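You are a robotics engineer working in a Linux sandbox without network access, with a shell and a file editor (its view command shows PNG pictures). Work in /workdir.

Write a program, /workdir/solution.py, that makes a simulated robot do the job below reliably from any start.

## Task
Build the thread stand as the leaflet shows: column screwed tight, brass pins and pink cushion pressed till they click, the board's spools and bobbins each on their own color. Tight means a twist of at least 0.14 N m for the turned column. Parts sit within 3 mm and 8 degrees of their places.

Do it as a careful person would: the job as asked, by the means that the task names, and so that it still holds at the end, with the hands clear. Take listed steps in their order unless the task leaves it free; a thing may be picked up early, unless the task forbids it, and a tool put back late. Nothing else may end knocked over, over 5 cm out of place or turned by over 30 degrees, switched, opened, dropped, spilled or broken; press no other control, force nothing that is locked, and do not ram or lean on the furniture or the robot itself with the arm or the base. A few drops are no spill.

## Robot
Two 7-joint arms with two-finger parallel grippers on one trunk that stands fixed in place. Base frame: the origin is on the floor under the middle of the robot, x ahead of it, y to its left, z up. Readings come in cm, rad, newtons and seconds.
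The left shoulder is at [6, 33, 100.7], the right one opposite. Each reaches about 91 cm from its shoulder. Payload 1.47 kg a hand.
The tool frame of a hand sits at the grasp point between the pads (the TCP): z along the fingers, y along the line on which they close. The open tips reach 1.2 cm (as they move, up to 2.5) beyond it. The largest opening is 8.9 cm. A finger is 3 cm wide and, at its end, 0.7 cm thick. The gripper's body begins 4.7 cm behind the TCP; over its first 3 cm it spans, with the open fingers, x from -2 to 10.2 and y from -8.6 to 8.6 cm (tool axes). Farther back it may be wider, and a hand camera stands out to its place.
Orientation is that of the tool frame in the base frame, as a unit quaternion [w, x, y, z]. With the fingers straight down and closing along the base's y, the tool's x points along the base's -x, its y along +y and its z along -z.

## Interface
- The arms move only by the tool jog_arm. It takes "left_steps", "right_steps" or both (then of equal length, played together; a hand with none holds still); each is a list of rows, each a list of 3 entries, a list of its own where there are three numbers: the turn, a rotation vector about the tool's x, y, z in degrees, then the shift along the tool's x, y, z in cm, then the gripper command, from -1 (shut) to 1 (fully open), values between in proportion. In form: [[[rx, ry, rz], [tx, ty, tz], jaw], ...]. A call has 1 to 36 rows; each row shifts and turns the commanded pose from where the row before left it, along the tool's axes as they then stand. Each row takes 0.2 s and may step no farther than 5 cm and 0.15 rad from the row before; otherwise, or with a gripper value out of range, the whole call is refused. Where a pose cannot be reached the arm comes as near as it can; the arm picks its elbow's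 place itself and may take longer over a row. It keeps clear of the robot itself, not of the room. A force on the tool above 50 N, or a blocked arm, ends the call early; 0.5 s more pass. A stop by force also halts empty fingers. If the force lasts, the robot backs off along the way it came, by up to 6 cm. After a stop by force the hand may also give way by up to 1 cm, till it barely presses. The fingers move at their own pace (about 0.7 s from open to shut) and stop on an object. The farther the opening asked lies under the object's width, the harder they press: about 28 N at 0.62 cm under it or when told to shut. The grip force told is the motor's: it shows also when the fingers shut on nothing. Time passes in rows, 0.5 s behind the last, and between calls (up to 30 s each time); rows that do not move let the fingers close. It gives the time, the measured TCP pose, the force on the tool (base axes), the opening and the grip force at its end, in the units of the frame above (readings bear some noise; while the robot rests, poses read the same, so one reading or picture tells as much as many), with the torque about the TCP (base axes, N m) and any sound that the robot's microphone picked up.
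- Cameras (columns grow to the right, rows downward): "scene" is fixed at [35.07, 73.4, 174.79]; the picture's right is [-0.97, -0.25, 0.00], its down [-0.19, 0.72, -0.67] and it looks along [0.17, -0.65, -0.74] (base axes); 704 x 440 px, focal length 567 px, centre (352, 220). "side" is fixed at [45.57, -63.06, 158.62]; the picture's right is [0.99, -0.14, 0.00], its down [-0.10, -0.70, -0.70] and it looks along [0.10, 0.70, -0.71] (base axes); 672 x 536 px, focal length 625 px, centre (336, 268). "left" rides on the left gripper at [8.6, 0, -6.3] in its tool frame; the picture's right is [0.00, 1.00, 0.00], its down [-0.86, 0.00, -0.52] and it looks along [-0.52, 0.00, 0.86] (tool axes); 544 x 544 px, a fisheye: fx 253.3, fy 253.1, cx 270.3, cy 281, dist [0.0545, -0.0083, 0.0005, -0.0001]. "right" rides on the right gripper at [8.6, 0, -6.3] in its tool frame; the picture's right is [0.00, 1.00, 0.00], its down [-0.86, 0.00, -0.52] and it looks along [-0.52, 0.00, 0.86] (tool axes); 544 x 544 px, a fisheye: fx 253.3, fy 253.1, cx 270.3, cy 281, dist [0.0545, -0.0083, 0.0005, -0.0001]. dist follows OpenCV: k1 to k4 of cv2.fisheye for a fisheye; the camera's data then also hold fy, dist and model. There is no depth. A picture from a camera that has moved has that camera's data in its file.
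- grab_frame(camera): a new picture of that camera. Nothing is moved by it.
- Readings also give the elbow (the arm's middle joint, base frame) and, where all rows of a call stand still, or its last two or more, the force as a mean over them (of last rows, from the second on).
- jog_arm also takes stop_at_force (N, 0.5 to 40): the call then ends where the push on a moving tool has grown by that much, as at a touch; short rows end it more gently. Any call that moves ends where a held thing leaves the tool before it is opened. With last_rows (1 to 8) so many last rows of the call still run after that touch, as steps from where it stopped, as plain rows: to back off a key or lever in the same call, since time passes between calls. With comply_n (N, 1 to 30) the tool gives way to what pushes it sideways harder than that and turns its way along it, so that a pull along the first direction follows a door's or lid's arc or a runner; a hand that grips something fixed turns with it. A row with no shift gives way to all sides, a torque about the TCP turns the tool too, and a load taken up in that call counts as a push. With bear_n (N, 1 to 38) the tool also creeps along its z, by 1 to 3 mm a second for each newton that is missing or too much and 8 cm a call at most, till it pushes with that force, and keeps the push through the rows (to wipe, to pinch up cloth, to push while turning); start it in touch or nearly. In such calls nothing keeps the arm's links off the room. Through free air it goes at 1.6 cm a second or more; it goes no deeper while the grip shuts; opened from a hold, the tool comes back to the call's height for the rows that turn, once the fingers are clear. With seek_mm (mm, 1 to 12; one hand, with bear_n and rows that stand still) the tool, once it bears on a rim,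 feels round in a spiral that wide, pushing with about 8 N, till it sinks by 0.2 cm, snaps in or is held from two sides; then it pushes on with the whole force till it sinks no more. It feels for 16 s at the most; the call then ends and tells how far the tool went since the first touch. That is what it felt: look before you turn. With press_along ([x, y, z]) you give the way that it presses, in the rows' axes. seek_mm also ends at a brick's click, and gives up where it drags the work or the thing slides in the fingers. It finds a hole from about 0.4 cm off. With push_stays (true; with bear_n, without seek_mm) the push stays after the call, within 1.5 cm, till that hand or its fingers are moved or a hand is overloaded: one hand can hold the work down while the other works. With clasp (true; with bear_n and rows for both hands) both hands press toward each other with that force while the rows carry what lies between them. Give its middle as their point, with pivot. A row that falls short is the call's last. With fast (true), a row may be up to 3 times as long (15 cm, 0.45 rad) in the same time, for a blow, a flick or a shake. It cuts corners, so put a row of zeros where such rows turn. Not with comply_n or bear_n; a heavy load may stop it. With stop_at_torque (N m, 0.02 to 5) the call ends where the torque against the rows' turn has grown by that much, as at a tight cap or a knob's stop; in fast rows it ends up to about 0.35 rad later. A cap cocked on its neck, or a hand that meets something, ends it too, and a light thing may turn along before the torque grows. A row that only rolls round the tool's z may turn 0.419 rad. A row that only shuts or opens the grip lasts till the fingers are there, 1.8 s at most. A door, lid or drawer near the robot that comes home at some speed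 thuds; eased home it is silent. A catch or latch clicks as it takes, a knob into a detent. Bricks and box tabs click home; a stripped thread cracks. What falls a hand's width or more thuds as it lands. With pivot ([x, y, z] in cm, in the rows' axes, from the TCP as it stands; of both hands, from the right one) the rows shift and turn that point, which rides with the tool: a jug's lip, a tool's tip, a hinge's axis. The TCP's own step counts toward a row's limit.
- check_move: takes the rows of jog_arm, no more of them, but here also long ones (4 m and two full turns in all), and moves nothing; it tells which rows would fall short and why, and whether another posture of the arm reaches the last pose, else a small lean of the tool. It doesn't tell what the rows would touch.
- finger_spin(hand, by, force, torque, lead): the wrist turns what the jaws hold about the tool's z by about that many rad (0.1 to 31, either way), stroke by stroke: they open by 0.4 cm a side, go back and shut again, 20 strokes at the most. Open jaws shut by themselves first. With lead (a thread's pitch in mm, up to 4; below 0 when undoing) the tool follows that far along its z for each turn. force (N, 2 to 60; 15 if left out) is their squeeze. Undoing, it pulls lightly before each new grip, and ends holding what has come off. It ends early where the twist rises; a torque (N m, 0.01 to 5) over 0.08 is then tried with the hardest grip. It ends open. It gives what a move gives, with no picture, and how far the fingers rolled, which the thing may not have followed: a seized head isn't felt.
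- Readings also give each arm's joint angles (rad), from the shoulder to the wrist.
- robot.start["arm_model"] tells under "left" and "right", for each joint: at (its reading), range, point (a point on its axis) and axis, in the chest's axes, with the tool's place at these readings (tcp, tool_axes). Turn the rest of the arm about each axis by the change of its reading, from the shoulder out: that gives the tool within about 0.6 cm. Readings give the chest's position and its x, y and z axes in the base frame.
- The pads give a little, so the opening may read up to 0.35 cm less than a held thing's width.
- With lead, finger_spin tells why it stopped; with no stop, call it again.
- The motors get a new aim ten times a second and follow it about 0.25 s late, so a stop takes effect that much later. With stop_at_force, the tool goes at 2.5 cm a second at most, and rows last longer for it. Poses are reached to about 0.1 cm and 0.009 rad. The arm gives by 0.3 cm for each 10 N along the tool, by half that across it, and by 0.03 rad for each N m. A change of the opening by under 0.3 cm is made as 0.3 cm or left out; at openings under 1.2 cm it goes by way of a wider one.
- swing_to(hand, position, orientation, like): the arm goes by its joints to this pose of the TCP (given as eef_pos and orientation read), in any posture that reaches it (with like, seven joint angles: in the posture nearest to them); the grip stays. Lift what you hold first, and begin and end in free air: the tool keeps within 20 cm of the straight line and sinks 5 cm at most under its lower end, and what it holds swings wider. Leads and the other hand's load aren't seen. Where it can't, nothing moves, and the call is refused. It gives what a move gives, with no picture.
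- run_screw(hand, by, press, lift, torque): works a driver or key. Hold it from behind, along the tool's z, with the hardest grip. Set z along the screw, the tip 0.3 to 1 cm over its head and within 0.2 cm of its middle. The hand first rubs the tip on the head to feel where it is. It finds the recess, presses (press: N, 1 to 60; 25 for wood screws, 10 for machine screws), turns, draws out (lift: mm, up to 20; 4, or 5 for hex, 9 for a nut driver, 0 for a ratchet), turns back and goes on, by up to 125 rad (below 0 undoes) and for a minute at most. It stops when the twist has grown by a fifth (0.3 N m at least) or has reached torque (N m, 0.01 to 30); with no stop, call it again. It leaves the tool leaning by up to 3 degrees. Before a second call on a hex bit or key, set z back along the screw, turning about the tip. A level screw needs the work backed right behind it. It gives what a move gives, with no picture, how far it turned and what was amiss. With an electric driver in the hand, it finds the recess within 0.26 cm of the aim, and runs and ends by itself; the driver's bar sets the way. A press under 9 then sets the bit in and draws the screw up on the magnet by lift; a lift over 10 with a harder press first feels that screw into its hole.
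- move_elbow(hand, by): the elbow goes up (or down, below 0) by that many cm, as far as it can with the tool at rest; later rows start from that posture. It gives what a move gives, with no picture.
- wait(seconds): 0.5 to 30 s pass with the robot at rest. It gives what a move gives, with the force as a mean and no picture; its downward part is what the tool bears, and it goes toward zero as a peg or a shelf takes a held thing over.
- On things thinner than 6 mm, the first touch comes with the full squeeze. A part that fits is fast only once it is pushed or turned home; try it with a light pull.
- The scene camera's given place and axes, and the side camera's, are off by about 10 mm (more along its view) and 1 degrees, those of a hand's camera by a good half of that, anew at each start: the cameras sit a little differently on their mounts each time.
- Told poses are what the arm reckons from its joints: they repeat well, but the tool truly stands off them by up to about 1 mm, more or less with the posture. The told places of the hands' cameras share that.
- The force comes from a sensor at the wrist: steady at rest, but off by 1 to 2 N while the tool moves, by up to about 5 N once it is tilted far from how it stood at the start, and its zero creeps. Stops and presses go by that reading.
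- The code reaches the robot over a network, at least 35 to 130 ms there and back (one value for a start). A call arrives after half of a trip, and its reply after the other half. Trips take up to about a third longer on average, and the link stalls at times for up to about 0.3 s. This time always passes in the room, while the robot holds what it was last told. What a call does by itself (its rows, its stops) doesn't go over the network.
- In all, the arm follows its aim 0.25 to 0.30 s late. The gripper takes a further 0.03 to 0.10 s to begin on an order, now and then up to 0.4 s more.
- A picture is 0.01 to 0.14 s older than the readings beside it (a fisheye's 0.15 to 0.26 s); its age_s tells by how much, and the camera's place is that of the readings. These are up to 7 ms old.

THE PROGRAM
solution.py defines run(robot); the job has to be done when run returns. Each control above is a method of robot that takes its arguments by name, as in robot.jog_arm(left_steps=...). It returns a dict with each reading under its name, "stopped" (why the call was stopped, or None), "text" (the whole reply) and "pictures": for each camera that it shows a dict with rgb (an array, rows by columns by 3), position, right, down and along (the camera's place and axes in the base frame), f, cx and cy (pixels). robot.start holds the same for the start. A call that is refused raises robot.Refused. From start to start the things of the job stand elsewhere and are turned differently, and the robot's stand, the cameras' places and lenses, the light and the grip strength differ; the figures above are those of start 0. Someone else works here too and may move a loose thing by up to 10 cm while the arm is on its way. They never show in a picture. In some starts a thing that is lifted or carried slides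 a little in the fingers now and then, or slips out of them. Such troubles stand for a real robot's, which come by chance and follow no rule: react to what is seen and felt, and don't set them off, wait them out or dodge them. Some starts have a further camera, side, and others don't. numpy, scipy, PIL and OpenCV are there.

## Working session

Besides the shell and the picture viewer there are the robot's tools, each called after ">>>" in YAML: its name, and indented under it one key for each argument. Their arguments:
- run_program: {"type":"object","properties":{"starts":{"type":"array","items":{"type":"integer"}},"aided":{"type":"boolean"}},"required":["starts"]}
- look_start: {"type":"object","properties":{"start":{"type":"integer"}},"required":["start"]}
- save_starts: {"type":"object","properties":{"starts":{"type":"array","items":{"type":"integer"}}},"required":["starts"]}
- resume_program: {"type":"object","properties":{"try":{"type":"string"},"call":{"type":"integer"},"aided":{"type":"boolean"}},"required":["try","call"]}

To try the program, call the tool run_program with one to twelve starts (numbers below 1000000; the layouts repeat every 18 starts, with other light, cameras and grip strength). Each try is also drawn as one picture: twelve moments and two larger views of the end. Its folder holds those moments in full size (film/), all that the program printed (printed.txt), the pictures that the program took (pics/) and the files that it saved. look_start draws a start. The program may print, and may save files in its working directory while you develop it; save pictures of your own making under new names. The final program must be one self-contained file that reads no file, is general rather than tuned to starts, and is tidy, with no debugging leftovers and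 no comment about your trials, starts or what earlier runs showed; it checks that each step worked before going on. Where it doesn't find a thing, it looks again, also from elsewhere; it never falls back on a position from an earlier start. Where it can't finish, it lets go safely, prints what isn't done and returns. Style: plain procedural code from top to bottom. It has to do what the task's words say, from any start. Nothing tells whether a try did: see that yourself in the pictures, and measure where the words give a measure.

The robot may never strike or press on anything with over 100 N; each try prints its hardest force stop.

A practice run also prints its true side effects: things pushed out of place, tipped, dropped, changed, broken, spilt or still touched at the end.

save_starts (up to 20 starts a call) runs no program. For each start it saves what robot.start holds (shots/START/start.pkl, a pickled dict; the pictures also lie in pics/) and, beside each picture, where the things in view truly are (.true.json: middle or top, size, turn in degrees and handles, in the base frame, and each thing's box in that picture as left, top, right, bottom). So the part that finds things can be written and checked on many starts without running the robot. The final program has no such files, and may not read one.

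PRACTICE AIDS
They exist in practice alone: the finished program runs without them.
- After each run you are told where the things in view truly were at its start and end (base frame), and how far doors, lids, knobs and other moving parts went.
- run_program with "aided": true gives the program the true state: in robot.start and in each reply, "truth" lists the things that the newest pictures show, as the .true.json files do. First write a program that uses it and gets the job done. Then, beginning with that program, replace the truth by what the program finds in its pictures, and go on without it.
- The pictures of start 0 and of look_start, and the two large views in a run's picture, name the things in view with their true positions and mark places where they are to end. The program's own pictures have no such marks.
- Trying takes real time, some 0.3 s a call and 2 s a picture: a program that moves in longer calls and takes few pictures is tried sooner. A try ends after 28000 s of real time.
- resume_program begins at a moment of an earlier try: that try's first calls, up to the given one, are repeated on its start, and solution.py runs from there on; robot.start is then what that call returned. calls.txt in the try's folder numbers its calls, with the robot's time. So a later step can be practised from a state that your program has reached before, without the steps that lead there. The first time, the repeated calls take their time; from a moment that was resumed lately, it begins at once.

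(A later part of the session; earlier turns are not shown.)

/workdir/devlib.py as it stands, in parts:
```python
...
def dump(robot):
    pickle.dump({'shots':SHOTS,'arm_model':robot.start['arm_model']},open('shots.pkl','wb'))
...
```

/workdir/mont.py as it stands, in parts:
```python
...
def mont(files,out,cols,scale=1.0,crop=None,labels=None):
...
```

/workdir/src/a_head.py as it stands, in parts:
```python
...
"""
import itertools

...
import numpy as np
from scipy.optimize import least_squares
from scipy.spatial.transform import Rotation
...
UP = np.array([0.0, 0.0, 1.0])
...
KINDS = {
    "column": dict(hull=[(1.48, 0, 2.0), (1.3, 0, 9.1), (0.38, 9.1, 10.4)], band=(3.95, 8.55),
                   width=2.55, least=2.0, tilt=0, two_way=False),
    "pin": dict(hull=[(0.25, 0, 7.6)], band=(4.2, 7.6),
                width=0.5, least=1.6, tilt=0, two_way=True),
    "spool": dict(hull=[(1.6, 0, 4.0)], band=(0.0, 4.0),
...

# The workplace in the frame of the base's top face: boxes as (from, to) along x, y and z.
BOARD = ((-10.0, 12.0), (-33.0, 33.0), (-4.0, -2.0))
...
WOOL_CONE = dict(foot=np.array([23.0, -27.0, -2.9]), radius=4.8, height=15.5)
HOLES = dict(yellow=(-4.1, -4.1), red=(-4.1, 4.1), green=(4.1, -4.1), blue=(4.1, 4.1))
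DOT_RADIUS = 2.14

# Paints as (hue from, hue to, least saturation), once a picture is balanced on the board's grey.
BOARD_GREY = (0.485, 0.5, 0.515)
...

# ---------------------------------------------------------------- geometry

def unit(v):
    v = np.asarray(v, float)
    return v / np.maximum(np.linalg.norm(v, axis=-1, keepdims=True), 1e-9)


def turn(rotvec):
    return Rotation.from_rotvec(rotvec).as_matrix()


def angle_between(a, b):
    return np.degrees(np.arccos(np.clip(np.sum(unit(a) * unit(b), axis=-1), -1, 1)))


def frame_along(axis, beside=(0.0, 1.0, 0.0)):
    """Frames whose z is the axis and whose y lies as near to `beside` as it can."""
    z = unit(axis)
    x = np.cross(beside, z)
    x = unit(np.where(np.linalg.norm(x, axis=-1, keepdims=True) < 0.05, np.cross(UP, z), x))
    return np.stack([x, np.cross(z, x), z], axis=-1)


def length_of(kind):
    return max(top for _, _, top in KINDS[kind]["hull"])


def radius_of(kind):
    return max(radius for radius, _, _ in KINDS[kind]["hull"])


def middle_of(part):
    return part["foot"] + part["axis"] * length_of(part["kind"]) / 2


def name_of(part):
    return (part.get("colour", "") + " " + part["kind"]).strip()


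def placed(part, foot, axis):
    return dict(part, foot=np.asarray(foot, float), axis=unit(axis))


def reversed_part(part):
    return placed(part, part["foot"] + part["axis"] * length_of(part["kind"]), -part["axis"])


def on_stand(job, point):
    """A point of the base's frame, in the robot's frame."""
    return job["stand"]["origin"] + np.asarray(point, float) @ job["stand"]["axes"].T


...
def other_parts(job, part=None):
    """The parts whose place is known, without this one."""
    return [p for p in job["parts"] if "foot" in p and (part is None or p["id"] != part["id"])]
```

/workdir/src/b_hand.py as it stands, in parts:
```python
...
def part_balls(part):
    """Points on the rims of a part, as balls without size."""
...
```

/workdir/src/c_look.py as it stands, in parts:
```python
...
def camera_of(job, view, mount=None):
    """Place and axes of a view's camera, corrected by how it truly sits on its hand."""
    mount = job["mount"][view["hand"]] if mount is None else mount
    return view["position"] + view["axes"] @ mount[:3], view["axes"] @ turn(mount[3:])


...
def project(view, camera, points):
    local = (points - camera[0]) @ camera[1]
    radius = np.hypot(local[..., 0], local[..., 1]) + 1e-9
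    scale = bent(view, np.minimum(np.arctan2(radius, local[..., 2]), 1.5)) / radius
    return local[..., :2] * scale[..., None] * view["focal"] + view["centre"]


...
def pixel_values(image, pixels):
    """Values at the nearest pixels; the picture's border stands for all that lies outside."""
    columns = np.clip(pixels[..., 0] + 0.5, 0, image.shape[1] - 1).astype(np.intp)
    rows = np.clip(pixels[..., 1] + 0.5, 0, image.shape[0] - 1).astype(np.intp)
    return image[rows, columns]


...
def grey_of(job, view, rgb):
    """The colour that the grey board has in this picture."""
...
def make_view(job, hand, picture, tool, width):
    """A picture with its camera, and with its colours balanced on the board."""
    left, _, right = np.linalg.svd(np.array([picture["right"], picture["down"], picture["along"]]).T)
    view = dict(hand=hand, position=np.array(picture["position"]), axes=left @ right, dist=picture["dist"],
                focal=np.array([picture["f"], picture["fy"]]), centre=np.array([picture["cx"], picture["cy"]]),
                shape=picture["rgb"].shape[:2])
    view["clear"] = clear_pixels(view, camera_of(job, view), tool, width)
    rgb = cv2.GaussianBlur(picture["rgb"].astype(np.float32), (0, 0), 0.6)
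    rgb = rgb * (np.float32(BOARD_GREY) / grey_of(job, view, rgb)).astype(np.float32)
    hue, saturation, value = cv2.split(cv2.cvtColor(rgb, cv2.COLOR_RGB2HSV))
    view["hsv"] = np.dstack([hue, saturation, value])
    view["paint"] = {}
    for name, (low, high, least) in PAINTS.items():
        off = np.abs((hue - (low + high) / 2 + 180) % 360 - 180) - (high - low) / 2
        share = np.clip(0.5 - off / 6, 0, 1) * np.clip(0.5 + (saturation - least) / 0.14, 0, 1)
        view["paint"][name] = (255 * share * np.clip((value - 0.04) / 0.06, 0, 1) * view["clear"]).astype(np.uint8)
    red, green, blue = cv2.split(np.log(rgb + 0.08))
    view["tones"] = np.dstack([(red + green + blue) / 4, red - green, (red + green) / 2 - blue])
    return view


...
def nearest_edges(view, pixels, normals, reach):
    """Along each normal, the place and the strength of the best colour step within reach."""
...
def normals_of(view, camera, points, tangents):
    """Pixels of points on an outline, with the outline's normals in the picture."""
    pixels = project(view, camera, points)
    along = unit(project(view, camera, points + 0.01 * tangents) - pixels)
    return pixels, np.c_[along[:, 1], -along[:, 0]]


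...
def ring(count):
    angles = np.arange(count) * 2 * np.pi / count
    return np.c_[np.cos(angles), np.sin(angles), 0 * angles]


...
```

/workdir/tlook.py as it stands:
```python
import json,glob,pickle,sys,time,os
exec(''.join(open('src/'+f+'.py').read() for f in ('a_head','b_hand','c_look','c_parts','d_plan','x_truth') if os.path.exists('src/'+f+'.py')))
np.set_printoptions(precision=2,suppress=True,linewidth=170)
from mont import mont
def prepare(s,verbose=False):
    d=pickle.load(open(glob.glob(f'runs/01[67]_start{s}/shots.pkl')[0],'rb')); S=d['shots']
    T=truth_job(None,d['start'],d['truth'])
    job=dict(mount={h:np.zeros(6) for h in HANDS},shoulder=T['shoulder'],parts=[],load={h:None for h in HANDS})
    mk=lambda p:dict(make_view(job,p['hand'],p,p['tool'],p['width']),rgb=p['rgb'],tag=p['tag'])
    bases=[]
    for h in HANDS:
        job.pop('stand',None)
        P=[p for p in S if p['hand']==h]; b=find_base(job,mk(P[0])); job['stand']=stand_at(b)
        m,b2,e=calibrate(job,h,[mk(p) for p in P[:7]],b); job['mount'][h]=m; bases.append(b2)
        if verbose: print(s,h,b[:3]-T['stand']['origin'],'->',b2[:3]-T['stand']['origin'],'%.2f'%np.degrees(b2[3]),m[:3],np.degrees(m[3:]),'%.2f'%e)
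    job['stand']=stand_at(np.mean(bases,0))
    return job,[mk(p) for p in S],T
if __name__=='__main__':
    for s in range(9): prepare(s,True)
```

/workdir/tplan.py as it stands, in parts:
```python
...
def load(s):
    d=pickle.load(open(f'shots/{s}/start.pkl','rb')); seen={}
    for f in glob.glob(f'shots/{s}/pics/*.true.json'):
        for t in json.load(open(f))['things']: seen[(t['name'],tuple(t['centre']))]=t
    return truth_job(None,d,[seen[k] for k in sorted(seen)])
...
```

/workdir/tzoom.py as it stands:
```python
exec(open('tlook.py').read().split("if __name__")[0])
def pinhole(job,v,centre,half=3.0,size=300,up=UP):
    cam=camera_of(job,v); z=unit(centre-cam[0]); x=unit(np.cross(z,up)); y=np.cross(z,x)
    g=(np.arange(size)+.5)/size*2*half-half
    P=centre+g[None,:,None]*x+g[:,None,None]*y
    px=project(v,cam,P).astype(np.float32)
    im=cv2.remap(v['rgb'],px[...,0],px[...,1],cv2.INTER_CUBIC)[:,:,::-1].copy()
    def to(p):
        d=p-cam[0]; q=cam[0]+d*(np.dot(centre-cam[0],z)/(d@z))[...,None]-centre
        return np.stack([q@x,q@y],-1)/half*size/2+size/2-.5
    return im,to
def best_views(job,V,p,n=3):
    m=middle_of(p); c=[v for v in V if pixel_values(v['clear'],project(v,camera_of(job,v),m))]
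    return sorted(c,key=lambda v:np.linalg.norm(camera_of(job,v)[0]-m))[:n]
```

View /workdir/v/a.png

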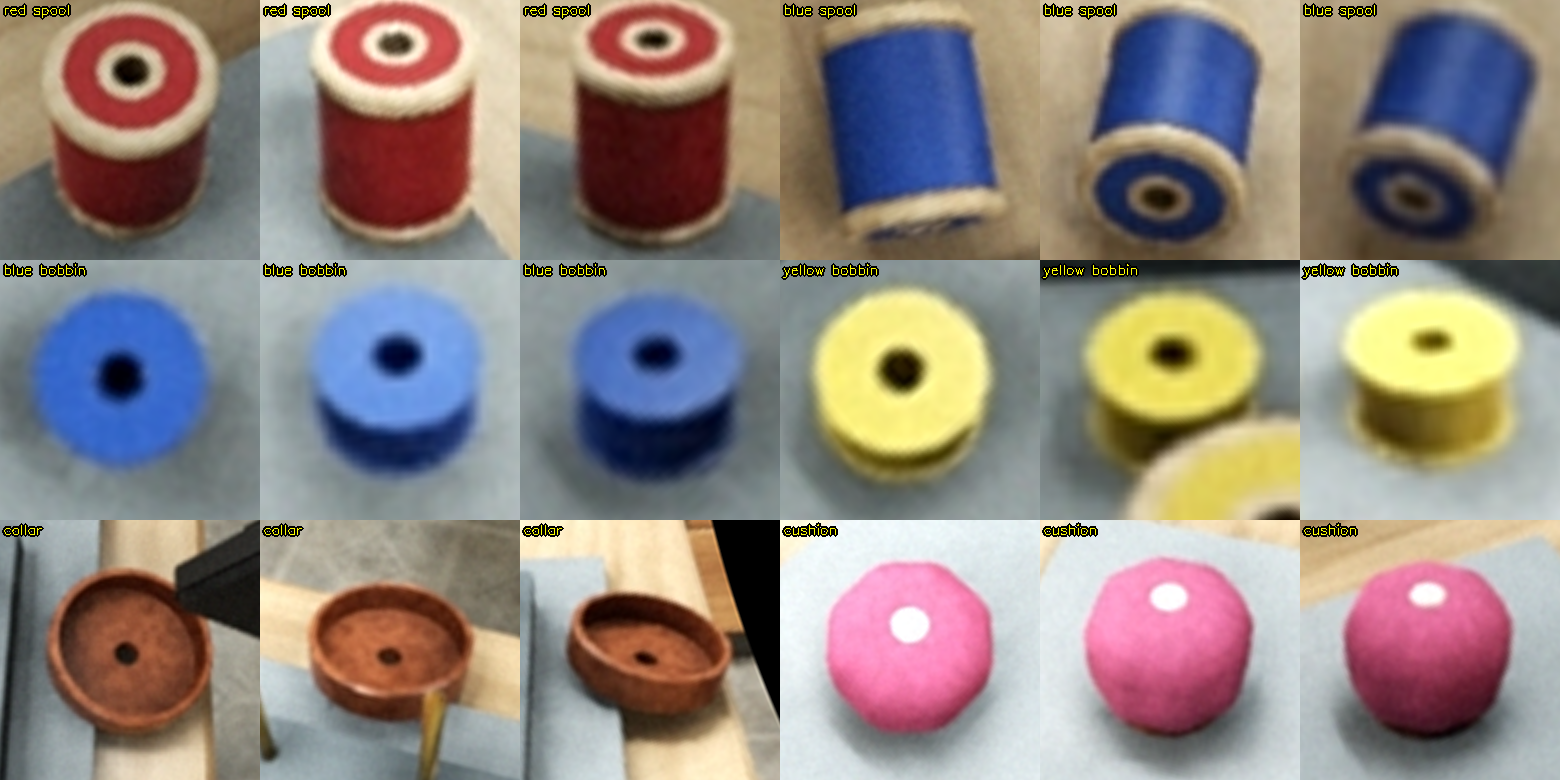

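```bash
cd /workdir; python - <<'E'
s=open('src/a_head.py').read()
old=s[s.index("# The workplace in the frame"):s.index("# The workplace in the frame")+10]
new='''# What a part looks like, from the middle of its foot to the middle of its top: radius, height and
# the paint of the stretch that begins there ("own" is the colour of a spool or bobbin).
PROFILES = {
    "column": [(0, 0, "dark"), (0.45, 0, "wood"), (1.47, 0, "wood"), (1.47, 1.65, "wood"), (0.98, 2.15, "wood"),
               (0.92, 3.1, "wood"), (1.29, 3.95, "wood"), (1.29, 6.9, "wood"), (1.0, 7.5, "wood"),
               (1.28, 8.05, "wood"), (1.28, 8.5, "wood"), (0.37, 8.8, "wood"), (0.37, 10.2, "wood"), (0, 10.2, "")],
    "pin": [(0, 0, "brass"), (0.25, 0, "brass"), (0.25, 7.6, "brass"), (0, 7.6, "")],
    "spool": [(0, 0, "dark"), (0.3, 0, ""), (0.58, 0, "own"), (1.17, 0, ""), (1.58, 0, ""), (1.58, 0.35, ""),
              (1.48, 0.35, "own"), (1.48, 3.65, ""), (1.58, 3.65, ""), (1.58, 4, ""), (1.17, 4, "own"), (0.58, 4, ""),
              (0.3, 4, "dark"), (0, 4, "")],
    "bobbin": [(0, 0, "dark"), (0.28, 0, "own"), (1.0, 0.03, "own"), (0.87, 0.15, "own"), (0.87, 1.05, "own"),
               (1.0, 1.17, "own"), (0.28, 1.2, "dark"), (0, 1.2, "")],
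    "collar": [(0, 0, "dark"), (0.42, 0, "wood"), (2.4, 0, "wood"), (2.8, 0.4, "wood"), (2.8, 1.6, "wood"),
               (2.45, 1.6, "wood"), (2.4, 0.5, "wood"), (0.42, 0.5, "dark"), (0, 0.5, "")],
    "cushion": [(0, 0, "dark"), (0.42, 0, "wood"), (1.8, 0, "wood"), (1.8, 0.7, "pink"), (2.15, 1.2, "pink"),
                (2.33, 1.8, "pink"), (2.33, 2.4, "pink"), (2.1, 3.05, "pink"), (1.6, 3.6, "pink"),
                (0.9, 3.95, "pink"), (0.45, 4.03, "white"), (0, 4.1, "")],
}

'''
s=s.replace("# The workplace in the frame",new+"# The workplace in the frame")
open('src/a_head.py','w').write(s)
s=open('src/c_look.py').read()
s=s.replace('''    red, green, blue = cv2.split(np.log(rgb + 0.08))''','''    view["paint"]["dark"] = (255 * np.clip((0.3 - value) / 0.15, 0, 1) * view["clear"]).astype(np.uint8)
    view["paint"]["white"] = (255 * np.clip((value - 0.62) / 0.1, 0, 1) * (saturation < 0.2)).astype(np.uint8)
    red, green, blue = cv2.split(np.log(rgb + 0.08))''')
s=s.replace('''    view["hsv"] = np.dstack([hue, saturation, value])\n''','')
open('src/c_look.py','w').write(s)
E
cat > src/c_parts.py <<'E'


# ---------------------------------------------------------------- finding the parts

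@functools.cache
def shape_of(kind):
    """A kind's profile with the outward normals of its stretches, and a map of what is solid."""
    corners = np.array([row[:2] for row in PROFILES[kind]], float)
    steps = np.diff(corners, axis=0)
    solid = np.zeros((600, 200), np.uint8)
    cv2.fillPoly(solid, [np.round((corners + (0, 0.2)) * 50).astype(np.int32)], 1)
    return dict(corners=corners, normals=unit(steps[:, ::-1] * (1, -1)), lengths=np.linalg.norm(steps, axis=1),
                paints=[row[2] for row in PROFILES[kind][:-1]], solid=cv2.erode(solid, np.ones((5, 5), np.uint8)) > 0)


def outline_of(kind, eye):
    """Points and tangents of the edges that show from an eye, all in the part's own frame."""
    shape = shape_of(kind)
    corners, normals, paints = shape["corners"], shape["normals"], shape["paints"]
    points, tangents = [], []
    for i in range(1, len(normals)):
        outward = ring(int(np.clip(corners[i, 0] * 18, 10, 40)))
        circle = corners[i, 0] * outward + corners[i, 1] * UP
        before, after = (np.sum((n[0] * outward + n[1] * UP) * (eye - circle), axis=1) > 0 for n in normals[i - 1:i + 1])
        marked = paints[i - 1] != paints[i] or normals[i - 1] @ normals[i] < 0.5 and kind != "spool"
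        keep = (before | after) if marked else (before != after)
        points.append(circle[keep])
        tangents.append(np.cross(UP, outward)[keep])
    for (r0, z0), (r1, z1), (out, up), length in zip(corners, corners[1:], normals, shape["lengths"]):
        cosine = (r0 - up * (eye[2] - z0) / out) / max(np.hypot(*eye[:2]), 1e-6) if abs(out) > 0.05 else 2
        for side in (-1, 1) if abs(cosine) < 1 and length > 0.4 else ():
            angle = np.arctan2(eye[1], eye[0]) + side * np.arccos(cosine)
            ends = np.array([(r * np.cos(angle), r * np.sin(angle), z) for r, z in ((r0, z0), (r1, z1))])
            count = int(length / 0.3)
            points.append(ends[0] + (ends[1] - ends[0]) * (np.arange(count)[:, None] + 0.5) / count)
            tangents.append(np.tile(unit(ends[1] - ends[0]), (count, 1)))
    points, tangents = np.concatenate(points), np.concatenate(tangents)
    sight = points[:, None] + unit(eye - points)[:, None] * np.geomspace(0.12, 10, 28)[:, None]
    cells = np.stack([np.hypot(sight[..., 0], sight[..., 1]), sight[..., 2] + 0.2], axis=-1) * 50
    seen = ~pixel_values(shape["solid"], cells).any(axis=1)
    return points[seen], tangents[seen]


@functools.cache
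def surface_of(kind):
    """Patches of a kind's painted surface: points (from its middle), normals with areas, paints."""
    shape = shape_of(kind)
    grain = np.sqrt(radius_of(kind) * length_of(kind)) / 3.2
    points, normals, paints = [], [], []
    for a, b, normal, length, paint in zip(shape["corners"], shape["corners"][1:], shape["normals"],
                                           shape["lengths"], shape["paints"]):
        rows = int(np.ceil(length / grain))
        for row in range(rows if paint and length > 0.2 else 0):
            radius, height = a + (b - a) * (row + 0.5) / rows
            outward = ring(max(4, int(2 * np.pi * radius / grain))) @ turn(len(points) * UP)
            area = 2 * np.pi * radius * length / rows / len(outward) * (3 if paint in ("dark", "white") else 1)
            points.append(radius * outward + (height - length_of(kind) / 2) * UP)
            normals.append((normal[0] * outward + normal[1] * UP) * area)
            paints += [paint] * len(outward)
    return np.concatenate(points).astype(np.float32), np.concatenate(normals).astype(np.float32), np.array(paints)


def paint_of(part):
    return part.get("colour") or dict(pin="brass", cushion="pink").get(part["kind"], "wood")


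def blot(job, view, points):
    """The pixels that a convex body through these points covers."""
    mask = np.zeros(view["shape"], np.uint8)
    pixels = project(view, camera_of(job, view), points)
    cv2.fillConvexPoly(mask, cv2.convexHull(np.clip(pixels, -999, 999).round().astype(np.int32)), 1)
    return cv2.dilate(mask, np.ones((3, 3), np.uint8)) > 0


def evidence_for(job, view, part):
    """For each paint of a part, how far each pixel speaks for the part (1) or against it (-1)."""
    evidence = {}
    eye = camera_of(job, view)[0]
    others = [(other, blot(job, view, part_balls(other)[:, :3])) for other in other_parts(job, part)
              if np.linalg.norm(middle_of(other) - eye) < 60]
    for name in set(surface_of(part["kind"])[2]):
        paint = paint_of(part) if name == "own" else name
        share = view["paint"][paint].astype(np.float32) / 255
        known = np.zeros(view["shape"], bool)
        if paint in HOLES:
            known |= blot(job, view, on_stand(job, (*HOLES[paint], 0) + (DOT_RADIUS + 0.1) * ring(24)))
        if paint in ("wood", "brass"):
            known |= blot(job, view, on_stand(job, np.clip(9.5 * ring(48), -6.6, 6.6)[:, None] - np.outer((0, 2), UP)).reshape(-1, 3))
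        for other, covered in others:
            if paint_of(other) == paint or {paint_of(other), paint} <= {"wood", "brass", "pink"}:
                known |= covered
        against = (1 - share) * (1 if paint not in ("dark", "white") else 0.3)
        if part["kind"] == "bobbin":
            against *= 1 - 0.8 * (view["paint"]["white"] > 127)
        evidence[name] = (share * ~known - against) * view["clear"]
    return evidence


def cover_of(job, views, evidence, kind, middles, axes):
    """For poses of a part: how much of its paint the views confirm, and how much they should show."""
    points, normals, paints = surface_of(kind)
    frames = frame_along(axes).astype(np.float32).transpose(0, 2, 1)
    points, normals = middles[:, None].astype(np.float32) + points @ frames, normals @ frames
    confirmed, due = np.zeros(len(middles)), np.zeros(len(middles))
    for view, maps in zip(views, evidence):
        camera = [a.astype(np.float32) for a in camera_of(job, view)]
        sight = camera[0] - points
        size = np.maximum(np.einsum("nmi,nmi->nm", normals, sight), 0) / np.einsum("nmi,nmi->nm", sight, sight) ** 1.25
        pixels = project(view, camera, points)
        due += (size * pixel_values(view["clear"], pixels)).sum(axis=1)
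        for name, image in maps.items():
            confirmed += (size[:, paints == name] * pixel_values(image, pixels[:, paints == name])).sum(axis=1)
    return confirmed, due


def likely_places(job, views, evidence, part, count):
    """The places on and about the board at which the views agree most on the part's paint."""
    name = "own" if "colour" in part else paint_of(part)
    x, y, z = np.meshgrid(np.arange(-15, 24, 0.4), np.arange(-46, 46, 0.4), np.arange(-2.6, 2.4, 0.6), indexing="ij")
    grid = on_stand(job, np.stack([x, y, z], axis=-1)).astype(np.float32)
    votes, voters = np.zeros(x.shape, np.float32), np.zeros(x.shape, np.float32)
    for view, maps in zip(views, evidence):
        camera = [a.astype(np.float32) for a in camera_of(job, view)]
        pixels = project(view, camera, grid)
        weight = pixel_values(view["clear"], pixels) / np.sum((grid - camera[0]) ** 2, axis=-1) ** 2 * 25 ** 4
        votes += weight * np.maximum(pixel_values(maps[name], pixels), 0)
        voters += weight
    votes = ndimage.gaussian_filter((votes / (voters + 0.3)) ** 2, min(radius_of(part["kind"]), 1.5) * np.array([1.4, 1.4, 0.9]))
    votes[(x > 11.5) & (np.abs(y) < 21) | (np.hypot(x - WOOL_CONE["foot"][0], y - WOOL_CONE["foot"][1]) < 6)] = 0
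    places = []
    for _ in range(count):
        best = np.unravel_index(votes.argmax(), votes.shape)
        if votes[best] > 0.02:
            places.append(grid[best].astype(float))
        votes[np.hypot(x - x[best], y - y[best]) < 3] = 0
    return places


def views_of(job, views, point, count=6):
    """The views that show a point best."""
    eyes = [camera_of(job, view) for view in views]
    seen = [(np.linalg.norm(eye[0] - point), i) for i, (view, eye) in enumerate(zip(views, eyes))
            if pixel_values(view["clear"], project(view, eye, point + 0.8 * ring(4))).any()]
    return [i for distance, i in sorted(seen)[:count] if distance < 2 * min(seen)[0] + 4]


def poses_by_paint(job, views, evidence, part, place):
    """Distinct poses near a place that explain the paint in the views, the best first."""
    rng, kind = np.random.default_rng(0), part["kind"]
    spread_out = np.array([0.5, 0.5, 0.3]) * max(length_of(kind) / 4, 1)
    axes = np.concatenate([[UP, -UP], ring(12), unit(rng.normal(size=(22, 3)))])
    middles = np.tile(place, (len(axes), 1))
    for step, tries in ((1, 12), (0.6, 12), (0.4, 16), (0.25, 24), (0.15, 24), (0.08, 24)):
        moves = rng.normal(size=(2, len(axes), tries, 3)) * step * (np.arange(tries) > 0)[:, None]
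        middles, axes = middles[:, None] + moves[0] * spread_out, unit(axes[:, None] + moves[1] * 0.3)
        scores = cover_of(job, views, evidence, kind, middles.reshape(-1, 3), axes.reshape(-1, 3))[0].reshape(-1, tries)
        order = np.argsort(-scores.max(axis=1))[:max(6, len(scores) * 2 // 3)]
        middles, axes = (a[order, scores[order].argmax(axis=1)] for a in (middles, axes))
    poses = []
    for middle, axis in zip(middles, axes):
        for way in (1,) if KINDS[kind]["two_way"] else (1, -1):
            likeness = [pose["axis"] @ axis * way for pose in poses]
            if max(np.abs(likeness) if KINDS[kind]["two_way"] else likeness, default=0) < 0.97 and len(poses) < 4:
                poses.append(placed(part, middle - way * axis * length_of(kind) / 2, way * axis))
    return poses


def edge_marks(job, view, part, reach):
    """The part's outline in its own frame, with the nearest edges of a view and their normals."""
    camera, frame = camera_of(job, view), frame_along(part["axis"])
    points, tangents = outline_of(part["kind"], (camera[0] - part["foot"]) @ frame)
    pixels, normals = normals_of(view, camera, part["foot"] + points @ frame.T, tangents @ frame.T)
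    clear = pixel_values(view["clear"], pixels)
    if not clear.any():
        return view, points[:0], pixels[:0], normals[:0], np.zeros(0)
    edges, strength = nearest_edges(view, pixels[clear], normals[clear], reach)
    return view, points[clear], edges, normals[clear], np.clip(strength / 0.3 - 0.2, 0, 1)


def fit_to_edges(job, views, part, reaches=(3, 2, 1.5), slack=(1.0, 0.5)):
    """Moves a part onto the edges in the views; "match" tells which share of its outline is there.

    slack is how far its place and its axis are in doubt beforehand, in cm and rad.
    """
    half = length_of(part["kind"]) / 2 * UP
    first = part

    def moved(values):
        frame = turn(values[3:] @ frame_along(part["axis"]).T[:2]) @ frame_along(part["axis"])
        return middle_of(part) + values[:3], frame

    def misfits(values):
        middle, frame = moved(values)
        return np.concatenate([np.sum((project(view, camera_of(job, view), middle + (points - half) @ frame.T) - edges)
                                      * normals, axis=1) for view, points, edges, normals, _ in marks])

    def doubts(values):
        middle, frame = moved(values)
        return 2 * np.r_[(middle - middle_of(first)) / slack[0], (frame[:, 2] - first["axis"]) / slack[1]]

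    for reach in reaches:
        marks = [edge_marks(job, view, part, reach) for view in views]
        strength = np.concatenate([mark[4] for mark in marks])
        values, nudges = np.zeros(5), np.eye(5) * 1e-3
        offsets, priors = misfits(values), doubts(values)
        slopes = np.array([np.r_[misfits(n) - offsets, doubts(n) - priors] for n in nudges]).T / 1e-3
        for _ in range(5):
            left = offsets + slopes[:len(offsets)] @ values
            weights = np.sqrt(np.r_[strength / (1 + (left / (0.3 * reach)) ** 2), np.ones(6)])
            values = np.linalg.lstsq(slopes * weights[:, None], -np.r_[offsets, priors] * weights, rcond=None)[0]
        middle, frame = moved(values)
        part = placed(part, middle - frame @ half, frame[:, 2])
    return dict(part, match=np.sum(strength * np.exp(-(left / 0.8) ** 2)) / max(len(left), 30))


def locate(job, views, part, places=None):
    """The part as the views show it, or None."""
    evidence = [evidence_for(job, view, part) for view in views]
    best, most = None, 0
    for place in likely_places(job, views, evidence, part, 3) if places is None else places:
        chosen = views_of(job, views, place)
        near, maps = [views[i] for i in chosen], [evidence[i] for i in chosen]
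        for pose in poses_by_paint(job, near, maps, part, place) if len(near) > 1 else ():
            pose = fit_to_edges(job, near, pose, (4, 3, 2, 2, 1.5))
            confirmed, due = cover_of(job, near, maps, part["kind"], middle_of(pose)[None], pose["axis"][None])
            pose["cover"] = confirmed[0] / max(due[0], 1e-6)
            if pose["cover"] + 2 * pose["match"] > most:
                best, most = pose, pose["cover"] + 2 * pose["match"]
    if best is not None and KINDS[part["kind"]]["two_way"] and best["axis"][2] < 0:
        best = reversed_part(best)
    return best
E
sed -i 's/^import itertools/import functools\nimport itertools/; s/^from scipy.optimize/from scipy import ndimage\nfrom scipy.optimize/' src/a_head.py
cat > tfind.py <<'E'
exec(open('tzoom.py').read())
def blank(T): return [{k:v for k,v in p.items() if k not in('foot','axis')} for p in T['parts']]
ORDER=('cushion','spool','bobbin','collar','column')
def draw(job,v,p,half=None,size=200):
    im,to=pinhole(job,v,middle_of(p),half or max(length_of(p['kind'])*.6,radius_of(p['kind'])*1.5),size)
    F=frame_along(p['axis']); pts,_=outline_of(p['kind'],(camera_of(job,v)[0]-p['foot'])@F)
    for q in to(p['foot']+pts@F.T): cv2.circle(im,tuple(int(round(a*8)) for a in q),8,(255,255,0),-1,cv2.LINE_AA,3)
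    return im
if __name__=='__main__':
  for s in map(int,sys.argv[1:]):
    job,V,T=prepare(s); V=[v for v in V if v['tag']!='over']; job['parts']=blank(T); ims=[];lab=[]
    for p,t in zip(job['parts'],T['parts']):
        if p['kind']=='pin': p.update(t)
    for k in ORDER:
        for p,t in zip(job['parts'],T['parts']):
            if p['kind']!=k: continue
            t0=time.time(); f=locate(job,V,p)
            if f is None: print(s,name_of(p),'NONE'); continue
            p.update(f); e=middle_of(f)-middle_of(t); tt=angle_between(t['axis'],UP); tf=angle_between(f['axis'],UP)
            if KINDS[k]['two_way']: tt=min(tt,180-tt)
            print(s,name_of(p).ljust(14),e,'tilt %5.1f/%5.1f cover %.2f match %.2f %.1fs'%(tf,tt,f['cover'],f['match'],time.time()-t0),'<<<<' if np.linalg.norm(e)>.3 or abs(tt-tf)>4 else '')
            for v in best_views(job,V,f,3)[::2]: ims.append(draw(job,v,f)); lab.append(name_of(p))
    mont(ims,f'v/f{s}.png',8,labels=lab)
    pickle.dump(job,open(f'v/job{s}.pkl','wb'))
E
python tfind.py 12
```

```text
12 cushion        [0.01 0.06 0.28] tilt   2.8/  0.0 cover 0.78 match 0.37 1.5s 
12 green spool    [0.11 0.02 0.06] tilt  17.8/ 18.0 cover 0.61 match 0.43 1.0s 
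12 red spool      [0.16 0.06 0.17] tilt   4.2/  0.0 cover 0.74 match 0.41 1.1s <<<<
12 blue spool     [ 0.05  0.21 -0.01] tilt  89.6/ 90.0 cover 0.88 match 0.43 1.0s 
12 yellow spool   [-0.05  0.11  1.35] tilt  10.6/  0.0 cover 0.00 match 0.14 1.2s <<<<
12 green bobbin   [-0.03  0.09  0.03] tilt   1.3/  0.0 cover 0.41 match 0.37 1.1s 
12 red bobbin     [0.05 0.   0.07] tilt   4.3/  0.0 cover 0.93 match 0.54 1.1s <<<<
12 blue bobbin    [0.07 0.03 0.06] tilt   5.6/  0.0 cover 0.72 match 0.42 0.8s <<<<
12 yellow bobbin  [0.1  0.04 0.12] tilt   7.7/  0.0 cover 0.61 match 0.45 1.0s <<<<
12 collar         [0.03 0.06 0.03] tilt  11.5/ 14.0 cover 0.88 match 0.41 1.4s 
12 column         [-0.    0.04 -0.05] tilt  91.0/ 91.0 cover 0.76 match 0.51 1.4s 
```

View /workdir/v/f12.png

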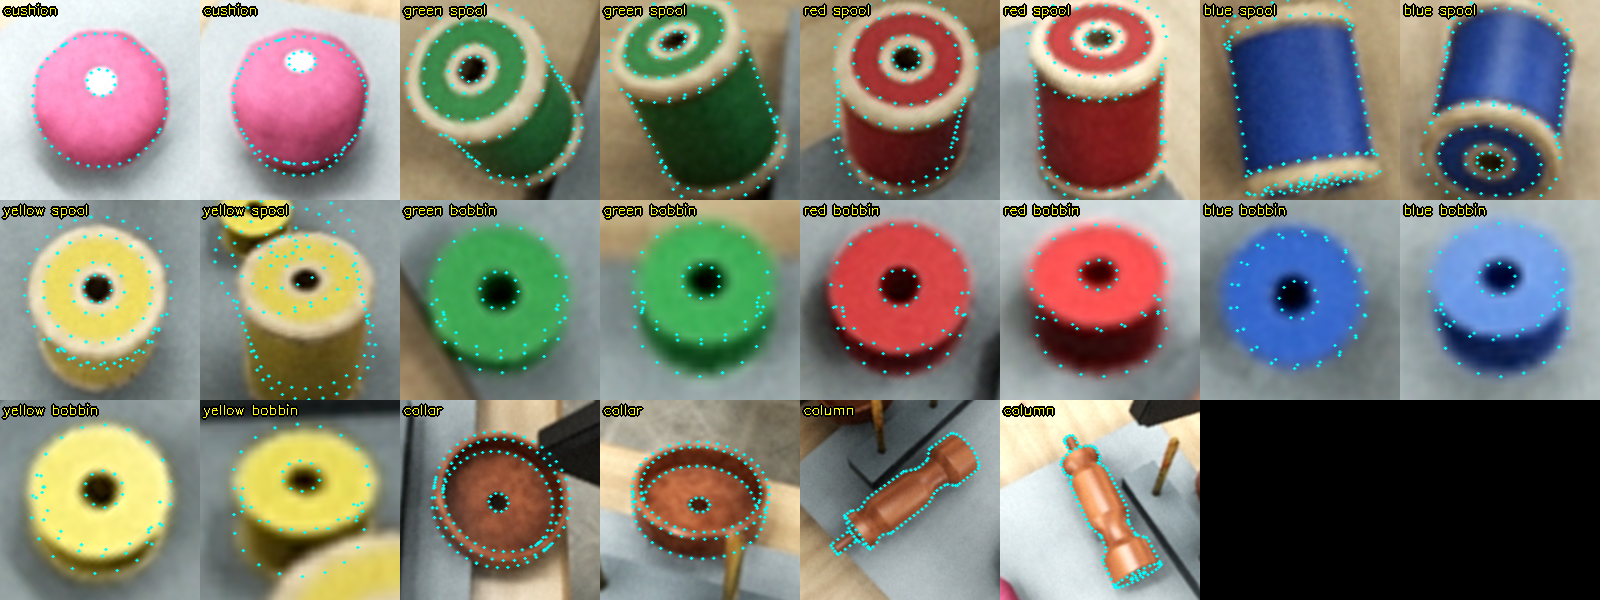

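```bash
cd /workdir; cat > tcol.py <<'E'
exec(open('tzoom.py').read())
import collections
D=collections.defaultdict(list)
for s in range(18):
    if s==11: continue
    job,V,T=prepare(s)
    for v in V:
        if v['tag']!='survey': continue
        rgb=cv2.GaussianBlur(v['rgb'].astype(np.float32),(0,0),.6); g=grey_of(job,v,rgb); rgb=rgb*(np.float32(BOARD_GREY)/g).astype(np.float32)
        hsv=cv2.cvtColor(rgb,cv2.COLOR_RGB2HSV); cam=camera_of(job,v)
        def add(k,P):
            px=project(v,cam,P); ok=pixel_values(v['clear'],px)
            if ok.any(): D[k].append(np.c_[pixel_values(hsv,px[ok]),np.full(ok.sum(),s)])
        for p in T['parts']:
            if np.linalg.norm(middle_of(p)-cam[0])>30: continue
            if p['kind']!='column' and p['axis'][2]<.999: continue
            pts,n,pa=surface_of(p['kind']); F=frame_along(p['axis']); P=middle_of(p)+pts@F.T; N=unit(n@F.T)
            fr=(N*unit(cam[0]-P)).sum(1)>.45
            for nm in set(pa):
                for top in (0,1):
                    m=fr&(pa==nm)&((N[:,2]>.9)==top)
                    if p['kind']=='bobbin' and top and nm=='own': 
                        add((name_of(p),nm,top),p['foot']+1.2*UP+.65*ring(12))
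                    elif m.any(): add((name_of(p),nm,top),P[m])
        for sg in(1,-1):
            x,y=np.meshgrid(np.arange(-10,10,2.),np.arange(40,48,2.)); P=on_stand(job,np.stack([x,sg*y,0*x-2.9],-1).reshape(-1,3)); P=P[np.linalg.norm(P-cam[0],axis=1)<35]
            if len(P): add(('table','',0),P)
        if np.linalg.norm(job['stand']['origin']-cam[0])<32: add(('plate','',0),on_stand(job,np.r_[ring(8)*2,ring(4)*5]))
    print(s,g,end='; ')
print()
for k in sorted(D):
    a=np.concatenate(D[k]); h=(a[:,0]+90)%360-90
    print(str(k).ljust(34),len(a),'H',np.percentile(h,[3,15,50,85,97]).round(0),'S',np.percentile(a[:,1],[3,15,50,85,97]),'V',np.percentile(a[:,2],[3,50,97]))
pickle.dump(dict(D),open('v/col.pkl','wb'))
E
python tcol.py
```

```text
0 [163.22 166.95 170.78]; 1 [130.12 135.28 141.5 ]; 2 [173.25 178.77 182.56]; 3 [169.23 179.56 176.37]; 4 [130.83 136.6  141.33]; 5 [154.68 160.8  155.6 ]; 6 [145.89 153.84 154.34]; 7 [147.79 148.41 142.56]; 8 [131.37 137.62 133.9 ]; 9 [162.58 163.76 160.34]; 10 [173.31 181.45 184.98]; 12 [170.34 180.68 182.44]; 13 [153.15 163.46 165.41]; 14 [137.99 163.63 179.75]; 15 [177.44 181.59 181.42]; 16 [123.87 131.49 130.65]; 17 [168.59 180.27 183.5 ]; 
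('blue bobbin', np.str_('dark'), 1) 253 H [222. 223. 228. 232. 237.] S [0.3  0.62 0.89 0.99 1.  ] V [0.05 0.21 0.47]
('blue bobbin', np.str_('own'), 0) 308 H [221. 223. 226. 228. 232.] S [0.31 0.65 0.8  0.91 0.96] V [0.08 0.21 0.56]
('blue bobbin', np.str_('own'), 1) 763 H [219. 220. 223. 226. 231.] S [0.15 0.28 0.69 0.75 0.8 ] V [0.51 0.61 0.8 ]
('blue spool', np.str_('dark'), 1) 276 H [20. 27. 31. 34. 36.] S [0.24 0.36 0.57 0.83 0.92] V [0.04 0.15 0.4 ]
('blue spool', np.str_('own'), 0)  439 H [ -5. 224. 225. 233. 248.] S [0.15 0.42 0.75 0.8  0.84] V [0.09 0.2  0.32]
('blue spool', np.str_('own'), 1)  414 H [219. 222. 224. 225. 226.] S [0.49 0.58 0.65 0.69 0.72] V [0.45 0.53 0.6 ]
('collar', np.str_('dark'), 1)     220 H [-65. -11.  12. 213. 244.] S [0.01 0.04 0.12 0.47 0.75] V [0.09 0.24 0.36]
('collar', np.str_('wood'), 0)     793 H [ 6.  9. 13. 16. 17.] S [0.42 0.59 0.83 0.94 0.98] V [0.07 0.15 0.29]
('collar', np.str_('wood'), 1)     3494 H [10. 13. 16. 17. 19.] S [0.13 0.25 0.45 0.63 0.71] V [0.27 0.46 0.59]
('column', np.str_('dark'), 0)     28 H [ 8. 12. 16. 17. 19.] S [0.63 0.65 0.82 0.9  0.96] V [0.08 0.13 0.24]
('column', np.str_('wood'), 0)     1186 H [13. 16. 18. 21. 24.] S [0.28 0.52 0.63 0.7  0.78] V [0.12 0.43 0.58]
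('column', np.str_('wood'), 1)     472 H [14. 17. 19. 21. 24.] S [0.23 0.39 0.55 0.65 0.7 ] V [0.35 0.53 0.64]
('cushion', np.str_('pink'), 0)    1071 H [-28. -26. -21. -17. -14.] S [0.44 0.5  0.58 0.67 0.72] V [0.23 0.54 0.67]
('cushion', np.str_('pink'), 1)    225 H [-29. -27. -25. -22. -18.] S [0.27 0.38 0.48 0.51 0.56] V [0.56 0.61 0.69]
('cushion', np.str_('white'), 1)   227 H [-78. -36.   8. 223. 266.] S [0.01 0.02 0.04 0.09 0.16] V [0.62 0.71 0.85]
('cushion', np.str_('wood'), 0)    66 H [-23. -17.  -8.   0.   9.] S [0.35 0.47 0.63 0.75 0.85] V [0.03 0.09 0.22]
('green bobbin', np.str_('dark'), 1) 222 H [121. 125. 130. 134. 136.] S [0.23 0.44 0.77 0.95 0.99] V [0.03 0.16 0.46]
('green bobbin', np.str_('own'), 0) 245 H [125. 129. 132. 135. 136.] S [0.14 0.34 0.69 0.82 0.89] V [0.05 0.17 0.62]
('green bobbin', np.str_('own'), 1) 663 H [127. 132. 133. 135. 137.] S [0.13 0.24 0.54 0.62 0.64] V [0.43 0.52 0.7 ]
('green spool', np.str_('dark'), 1) 163 H [21. 27. 32. 35. 40.] S [0.21 0.41 0.59 0.85 0.92] V [0.05 0.17 0.54]
('green spool', np.str_('own'), 0) 254 H [ 64.  93. 129. 133. 135.] S [0.37 0.49 0.64 0.71 0.77] V [0.06 0.16 0.29]
('green spool', np.str_('own'), 1) 246 H [114. 125. 130. 132. 133.] S [0.37 0.46 0.53 0.56 0.58] V [0.38 0.44 0.48]
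('pin', np.str_('brass'), 0)       3651 H [ 27.  32.  40. 199. 208.] S [0.06 0.13 0.54 0.73 0.82] V [0.11 0.31 0.44]
('pin', np.str_('brass'), 1)       1253 H [ 24.  32.  35.  42. 203.] S [0.02 0.15 0.4  0.66 0.78] V [0.25 0.44 0.69]
('plate', '', 0)                   1224 H [15. 18. 20. 21. 23.] S [0.21 0.32 0.47 0.61 0.67] V [0.47 0.58 0.7 ]
('red bobbin', np.str_('dark'), 1) 232 H [-3. -1. -0.  0.  1.] S [0.43 0.68 0.91 0.98 1.  ] V [0.06 0.22 0.47]
('red bobbin', np.str_('own'), 0)  300 H [-4. -2. -1.  1.  3.] S [0.33 0.71 0.85 0.93 0.97] V [0.09 0.21 0.58]
('red bobbin', np.str_('own'), 1)  697 H [-5. -2. -1. -1.  0.] S [0.19 0.38 0.72 0.77 0.81] V [0.55 0.63 0.75]
('red spool', np.str_('dark'), 1)  196 H [20. 25. 31. 33. 35.] S [0.29 0.42 0.61 0.82 0.91] V [0.03 0.16 0.49]
('red spool', np.str_('own'), 0)   316 H [-2. -1.  1. 11. 17.] S [0.51 0.69 0.8  0.85 0.88] V [0.11 0.26 0.41]
('red spool', np.str_('own'), 1)   293 H [-2. -1. -0.  2.  4.] S [0.57 0.65 0.7  0.74 0.77] V [0.43 0.55 0.62]
('table', '', 0)                   4380 H [30. 32. 33. 35. 37.] S [0.16 0.2  0.25 0.33 0.41] V [0.54 0.64 0.76]
('yellow bobbin', np.str_('dark'), 1) 208 H [35. 41. 46. 49. 50.] S [0.33 0.6  0.84 0.97 1.  ] V [0.1  0.26 0.69]
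('yellow bobbin', np.str_('own'), 0) 246 H [38. 43. 46. 49. 53.] S [0.27 0.53 0.75 0.89 0.96] V [0.13 0.33 0.77]
('yellow bobbin', np.str_('own'), 1) 624 H [45. 48. 50. 53. 56.] S [0.18 0.36 0.54 0.62 0.68] V [0.62 0.74 0.92]
('yellow spool', np.str_('dark'), 1) 237 H [20. 26. 32. 35. 37.] S [0.3  0.42 0.64 0.85 0.93] V [0.04 0.15 0.46]
('yellow spool', np.str_('own'), 0) 356 H [36. 40. 43. 45. 47.] S [0.54 0.66 0.73 0.78 0.83] V [0.16 0.38 0.53]
('yellow spool', np.str_('own'), 1) 353 H [46. 47. 49. 50. 52.] S [0.45 0.53 0.59 0.64 0.67] V [0.61 0.7  0.79]
```

```bash
cd /workdir; python - <<'E'
s=open('src/a_head.py').read()
a=s.index("# Paints as (hue from"); b=s.index("# ---------------------------------------------------------------- geometry")
s=s[:a]+'''# Paints as ranges (hue from, hue to, least saturation), once a picture is balanced on the board's grey.
BOARD_GREY = (0.485, 0.5, 0.515)
PAINTS = dict(yellow=[(37, 64, 0.5), (42, 64, 0.25)], red=[(-10, 7, 0.27)], green=[(100, 155, 0.2)],
              blue=[(213, 243, 0.24)], pink=[(-40, -10, 0.25)], wood=[(6, 26, 0.3)], brass=[(25, 48, 0.48)])


'''+s[b:]
open('src/a_head.py','w').write(s)
s=open('src/c_look.py').read()
a=s.index('    view["paint"] = {}'); b=s.index('    red, green, blue = cv2.split(np.log')
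s=s[:a]+'''    shares = dict(dark=(0.3 - value) / 0.15, white=(value - 0.6) / 0.1 * (saturation < 0.2))
    for name, ranges in PAINTS.items():
        shares[name] = np.maximum.reduce([
            np.minimum.reduce([0.5 + ((high - low) / 2 - np.abs((hue - (low + high) / 2 + 180) % 360 - 180)) / 5,
                               0.5 + (saturation - least) / 0.14, (value - 0.03) / 0.04])
            for low, high, least in ranges])
    view["paint"] = {name: (255 * np.clip(share, 0, 1) * view["clear"]).astype(np.uint8) for name, share in shares.items()}
'''+s[b:]
open('src/c_look.py','w').write(s)
E
cat > tprof.py <<'E'
exec(open('tfind.py').read().split("if __name__")[0])
# gather small crops of views for each part, then bundle-adjust the profile
import copy
data=[]
for s in range(18):
    if s==11: continue
    job,V,T=prepare(s); V=[v for v in V if v['tag']!='over']
    for t in T['parts']:
        if t['kind']=='pin' or (t['axis'][2]<.999 and t['kind']!='column'): continue
        vs=[]
        for i in views_of(job,V,middle_of(t),5):
            v=V[i]; c=project(v,camera_of(job,v),middle_of(t)); r=90 if t['kind']=='column' else 55
            x0,y0=np.maximum(c-r,0).astype(int)
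            w={k:v[k] for k in('hand','position','axes','dist','focal')}; w['centre']=v['centre']-(x0,y0)
            for k in('clear','tones','rgb'): w[k]=v[k][y0:y0+2*r,x0:x0+2*r].copy()
            w['tones']=w['tones'].astype(np.float16); vs.append(w)
        data.append((dict(mount=job['mount'],stand=job['stand']),vs,t,s))
pickle.dump(data,open('/tmp/prof.pkl','wb'))
E
python tprof.py; ls -la /tmp/prof.pkl
cat > tprof2.py <<'E'
exec(open('tfind.py').read().split("if __name__")[0])
kind=sys.argv[1]
data=[d for d in pickle.load(open('/tmp/prof.pkl','rb')) if d[2]['kind']==kind][:40]
for d in data:
    for w in d[1]: w['tones']=w['tones'].astype(np.float32)
poses=[d[2] for d in data]
prof0=np.array([r[:2] for r in PROFILES[kind]],float); paints=[r[2] for r in PROFILES[kind]]; prof=prof0.copy(); n=len(prof)
for it,reach in enumerate((3,3,2,2,2,1.5,1.5)):
    PROFILES[kind]=[(*c,p) for c,p in zip(prof,paints)]; shape_of.cache_clear()
    H=np.eye(2*n)*20; g=(prof0-prof).ravel()*20; cnt=np.zeros(n); ms=[]
    for j,(job,vs,t,s) in enumerate(data):
        if len(vs)<3: continue
        p=poses[j]=fit_to_edges(job,vs,dict(poses[j],axis=UP) if kind!='column' else poses[j],(3,2,reach) if it==0 else (reach,),slack=(1,.5 if kind=='column' else .002)); ms.append(p['match'])
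        F=frame_along(p['axis']); A=[];B=[];R=[];W=[]
        for v in vs:
            _,pts,edges,nm,st=edge_marks(job,v,p,reach)
            if not len(pts): continue
            cam=camera_of(job,v); P=p['foot']+pts@F.T; f=lambda Q:((project(v,cam,Q)-edges)*nm).sum(1); r0=f(P)
            out=unit(pts*(1,1,0))@F.T; dr=(f(P+1e-3*out)-r0)/1e-3; dz=(f(P+1e-3*p['axis'])-r0)/1e-3
            rz=np.c_[np.hypot(pts[:,0],pts[:,1]),pts[:,2]]; seg=np.diff(prof,axis=0)
            u=np.clip(((rz[:,None]-prof[:-1])*seg).sum(2)/(seg**2).sum(1),0,1); dist=np.linalg.norm(rz[:,None]-prof[:-1]-u[...,None]*seg,axis=2); k=dist.argmin(1); u=u[np.arange(len(k)),k]
            a=np.zeros((len(k),n,2)); ii=np.arange(len(k))
            a[ii,k]+=(1-u)[:,None]*np.c_[dr,dz]; a[ii,k+1]+=u[:,None]*np.c_[dr,dz]
            b=[(f(P+1e-3*e)-r0)/1e-3 for e in np.eye(3)]
            if kind=='column': b+=[(f(P+1e-3*np.cross(e,P-p['foot']))-r0)/1e-3 for e in F.T[:2]]
            w=st/(1+(r0/(.4*reach))**2); np.add.at(cnt,k+(u>.5),w)
            A.append(a.reshape(len(k),-1));B.append(np.array(b).T);R.append(r0);W.append(w)
        A,B,R,W=map(np.concatenate,(A,B,R,W)); m=B.shape[1]
        BB=B.T@(B*W[:,None]); gb=-B.T@(W*R); ax=np.r_[p['axis'],np.zeros(m-3)]
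        BB+=np.outer(ax,ax)*100; gb+=ax*100*((t['foot']-p['foot'])@p['axis'])
        AB=A.T@(B*W[:,None]); H+=A.T@(A*W[:,None])-AB@np.linalg.solve(BB,AB.T); g+=-A.T@(W*R)-AB@np.linalg.solve(BB,gb)
    prof=prof+np.linalg.solve(H,g).reshape(-1,2); prof[[0,-1],0]=0; prof[0,1]=prof[1,1]; prof[-1,1]=prof[-2,1]+(prof0[-1,1]-prof0[-2,1])
    print(it,'match %.3f'%np.mean(ms),np.mean([p['foot']-d[2]['foot'] for p,d in zip(poses,data)],0),np.std([p['foot']-d[2]['foot'] for p,d in zip(poses,data)],0))
print([(round(float(r),2),round(float(z),2),p,int(c)) for (r,z),p,c in zip(prof,paints,cnt)])
mont([draw(d[0],v,p) for d,p in list(zip(data,poses))[:4] for v in d[1][:4]],f'v/p_{kind}.png',8)
E
for k in spool bobbin collar cushion column; do echo $k; python tprof2.py $k | tail -3; done
```

```text
-rw-r--r-- 1 agent agent 108915765 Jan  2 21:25 /tmp/prof.pkl
spool
5 match 0.560 [-0.    0.01  0.  ] [0.05 0.04 0.08]
6 match 0.561 [-0.    0.01  0.  ] [0.05 0.04 0.08]
[(0.0, 0.0, 'dark', 0), (0.3, 0.0, '', 0), (0.58, 0.0, 'own', 0), (1.17, -0.0, '', 0), (1.21, -0.37, '', 656), (1.46, 0.55, '', 1453), (1.45, 0.53, 'own', 2576), (1.51, 3.51, '', 1228), (1.56, 3.57, '', 693), (1.61, 3.84, '', 1116), (1.19, 4.03, 'own', 2574), (0.63, 4.04, '', 1329), (0.28, 4.01, 'dark', 1306), (0.0, 4.01, '', 0)]
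bobbin
5 match 0.626 [-0.01  0.01  0.  ] [0.04 0.05 0.11]
6 match 0.621 [-0.01  0.01 -0.  ] [0.05 0.05 0.11]
[(0.0, 0.0, 'dark', 0), (0.28, 0.0, 'own', 0), (0.99, 0.2, 'own', 522), (0.98, 0.15, 'own', 1405), (1.03, 1.12, 'own', 1044), (1.03, 1.12, 'own', 2003), (0.23, 1.18, 'dark', 1305), (0.0, 1.18, '', 0)]
collar
5 match 0.490 [ 0.    0.01 -0.01] [0.05 0.03 0.11]
6 match 0.489 [ 0.    0.01 -0.02] [0.05 0.03 0.11]
[(0.0, 0.0, 'dark', 0), (0.42, 0.0, 'wood', 0), (2.44, -0.03, 'wood', 9), (2.71, 0.25, 'wood', 607), (2.78, 1.16, 'wood', 605), (2.58, 1.43, 'wood', 1060), (2.5, 0.56, 'wood', 812), (0.4, 0.52, 'dark', 345), (0.0, 0.52, '', 0)]
cushion
5 match 0.663 [-0.    0.    0.01] [0.04 0.05 0.11]
6 match 0.663 [0.   0.   0.01] [0.04 0.05 0.11]
[(0.0, 0.0, 'dark', 0), (0.42, 0.0, 'wood', 0), (1.74, 0.08, 'wood', 302), (2.1, 0.74, 'pink', 437), (2.22, 1.12, 'pink', 234), (2.32, 1.81, 'pink', 371), (2.33, 2.85, 'pink', 422), (2.24, 3.12, 'pink', 52), (2.07, 3.56, 'pink', 612), (0.9, 3.95, 'pink', 0), (0.5, 4.08, 'white', 473), (0.0, 4.15, '', 0)]
column
5 match 0.520 [ 0.01 -0.   -0.05] [0.07 0.07 0.2 ]
6 match 0.520 [ 0.01 -0.   -0.05] [0.07 0.07 0.2 ]
[(0.0, -0.0, 'dark', 0), (0.3, -0.0, 'wood', 129), (1.41, 0.06, 'wood', 744), (1.47, 1.55, 'wood', 342), (0.99, 2.17, 'wood', 188), (0.91, 2.98, 'wood', 187), (1.27, 3.89, 'wood', 592), (1.25, 6.79, 'wood', 604), (1.0, 7.41, 'wood', 173), (1.25, 7.99, 'wood', 150), (1.21, 8.5, 'wood', 581), (0.43, 8.59, 'wood', 185), (0.33, 10.16, 'wood', 530), (0.0, 10.16, '', 0)]
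```

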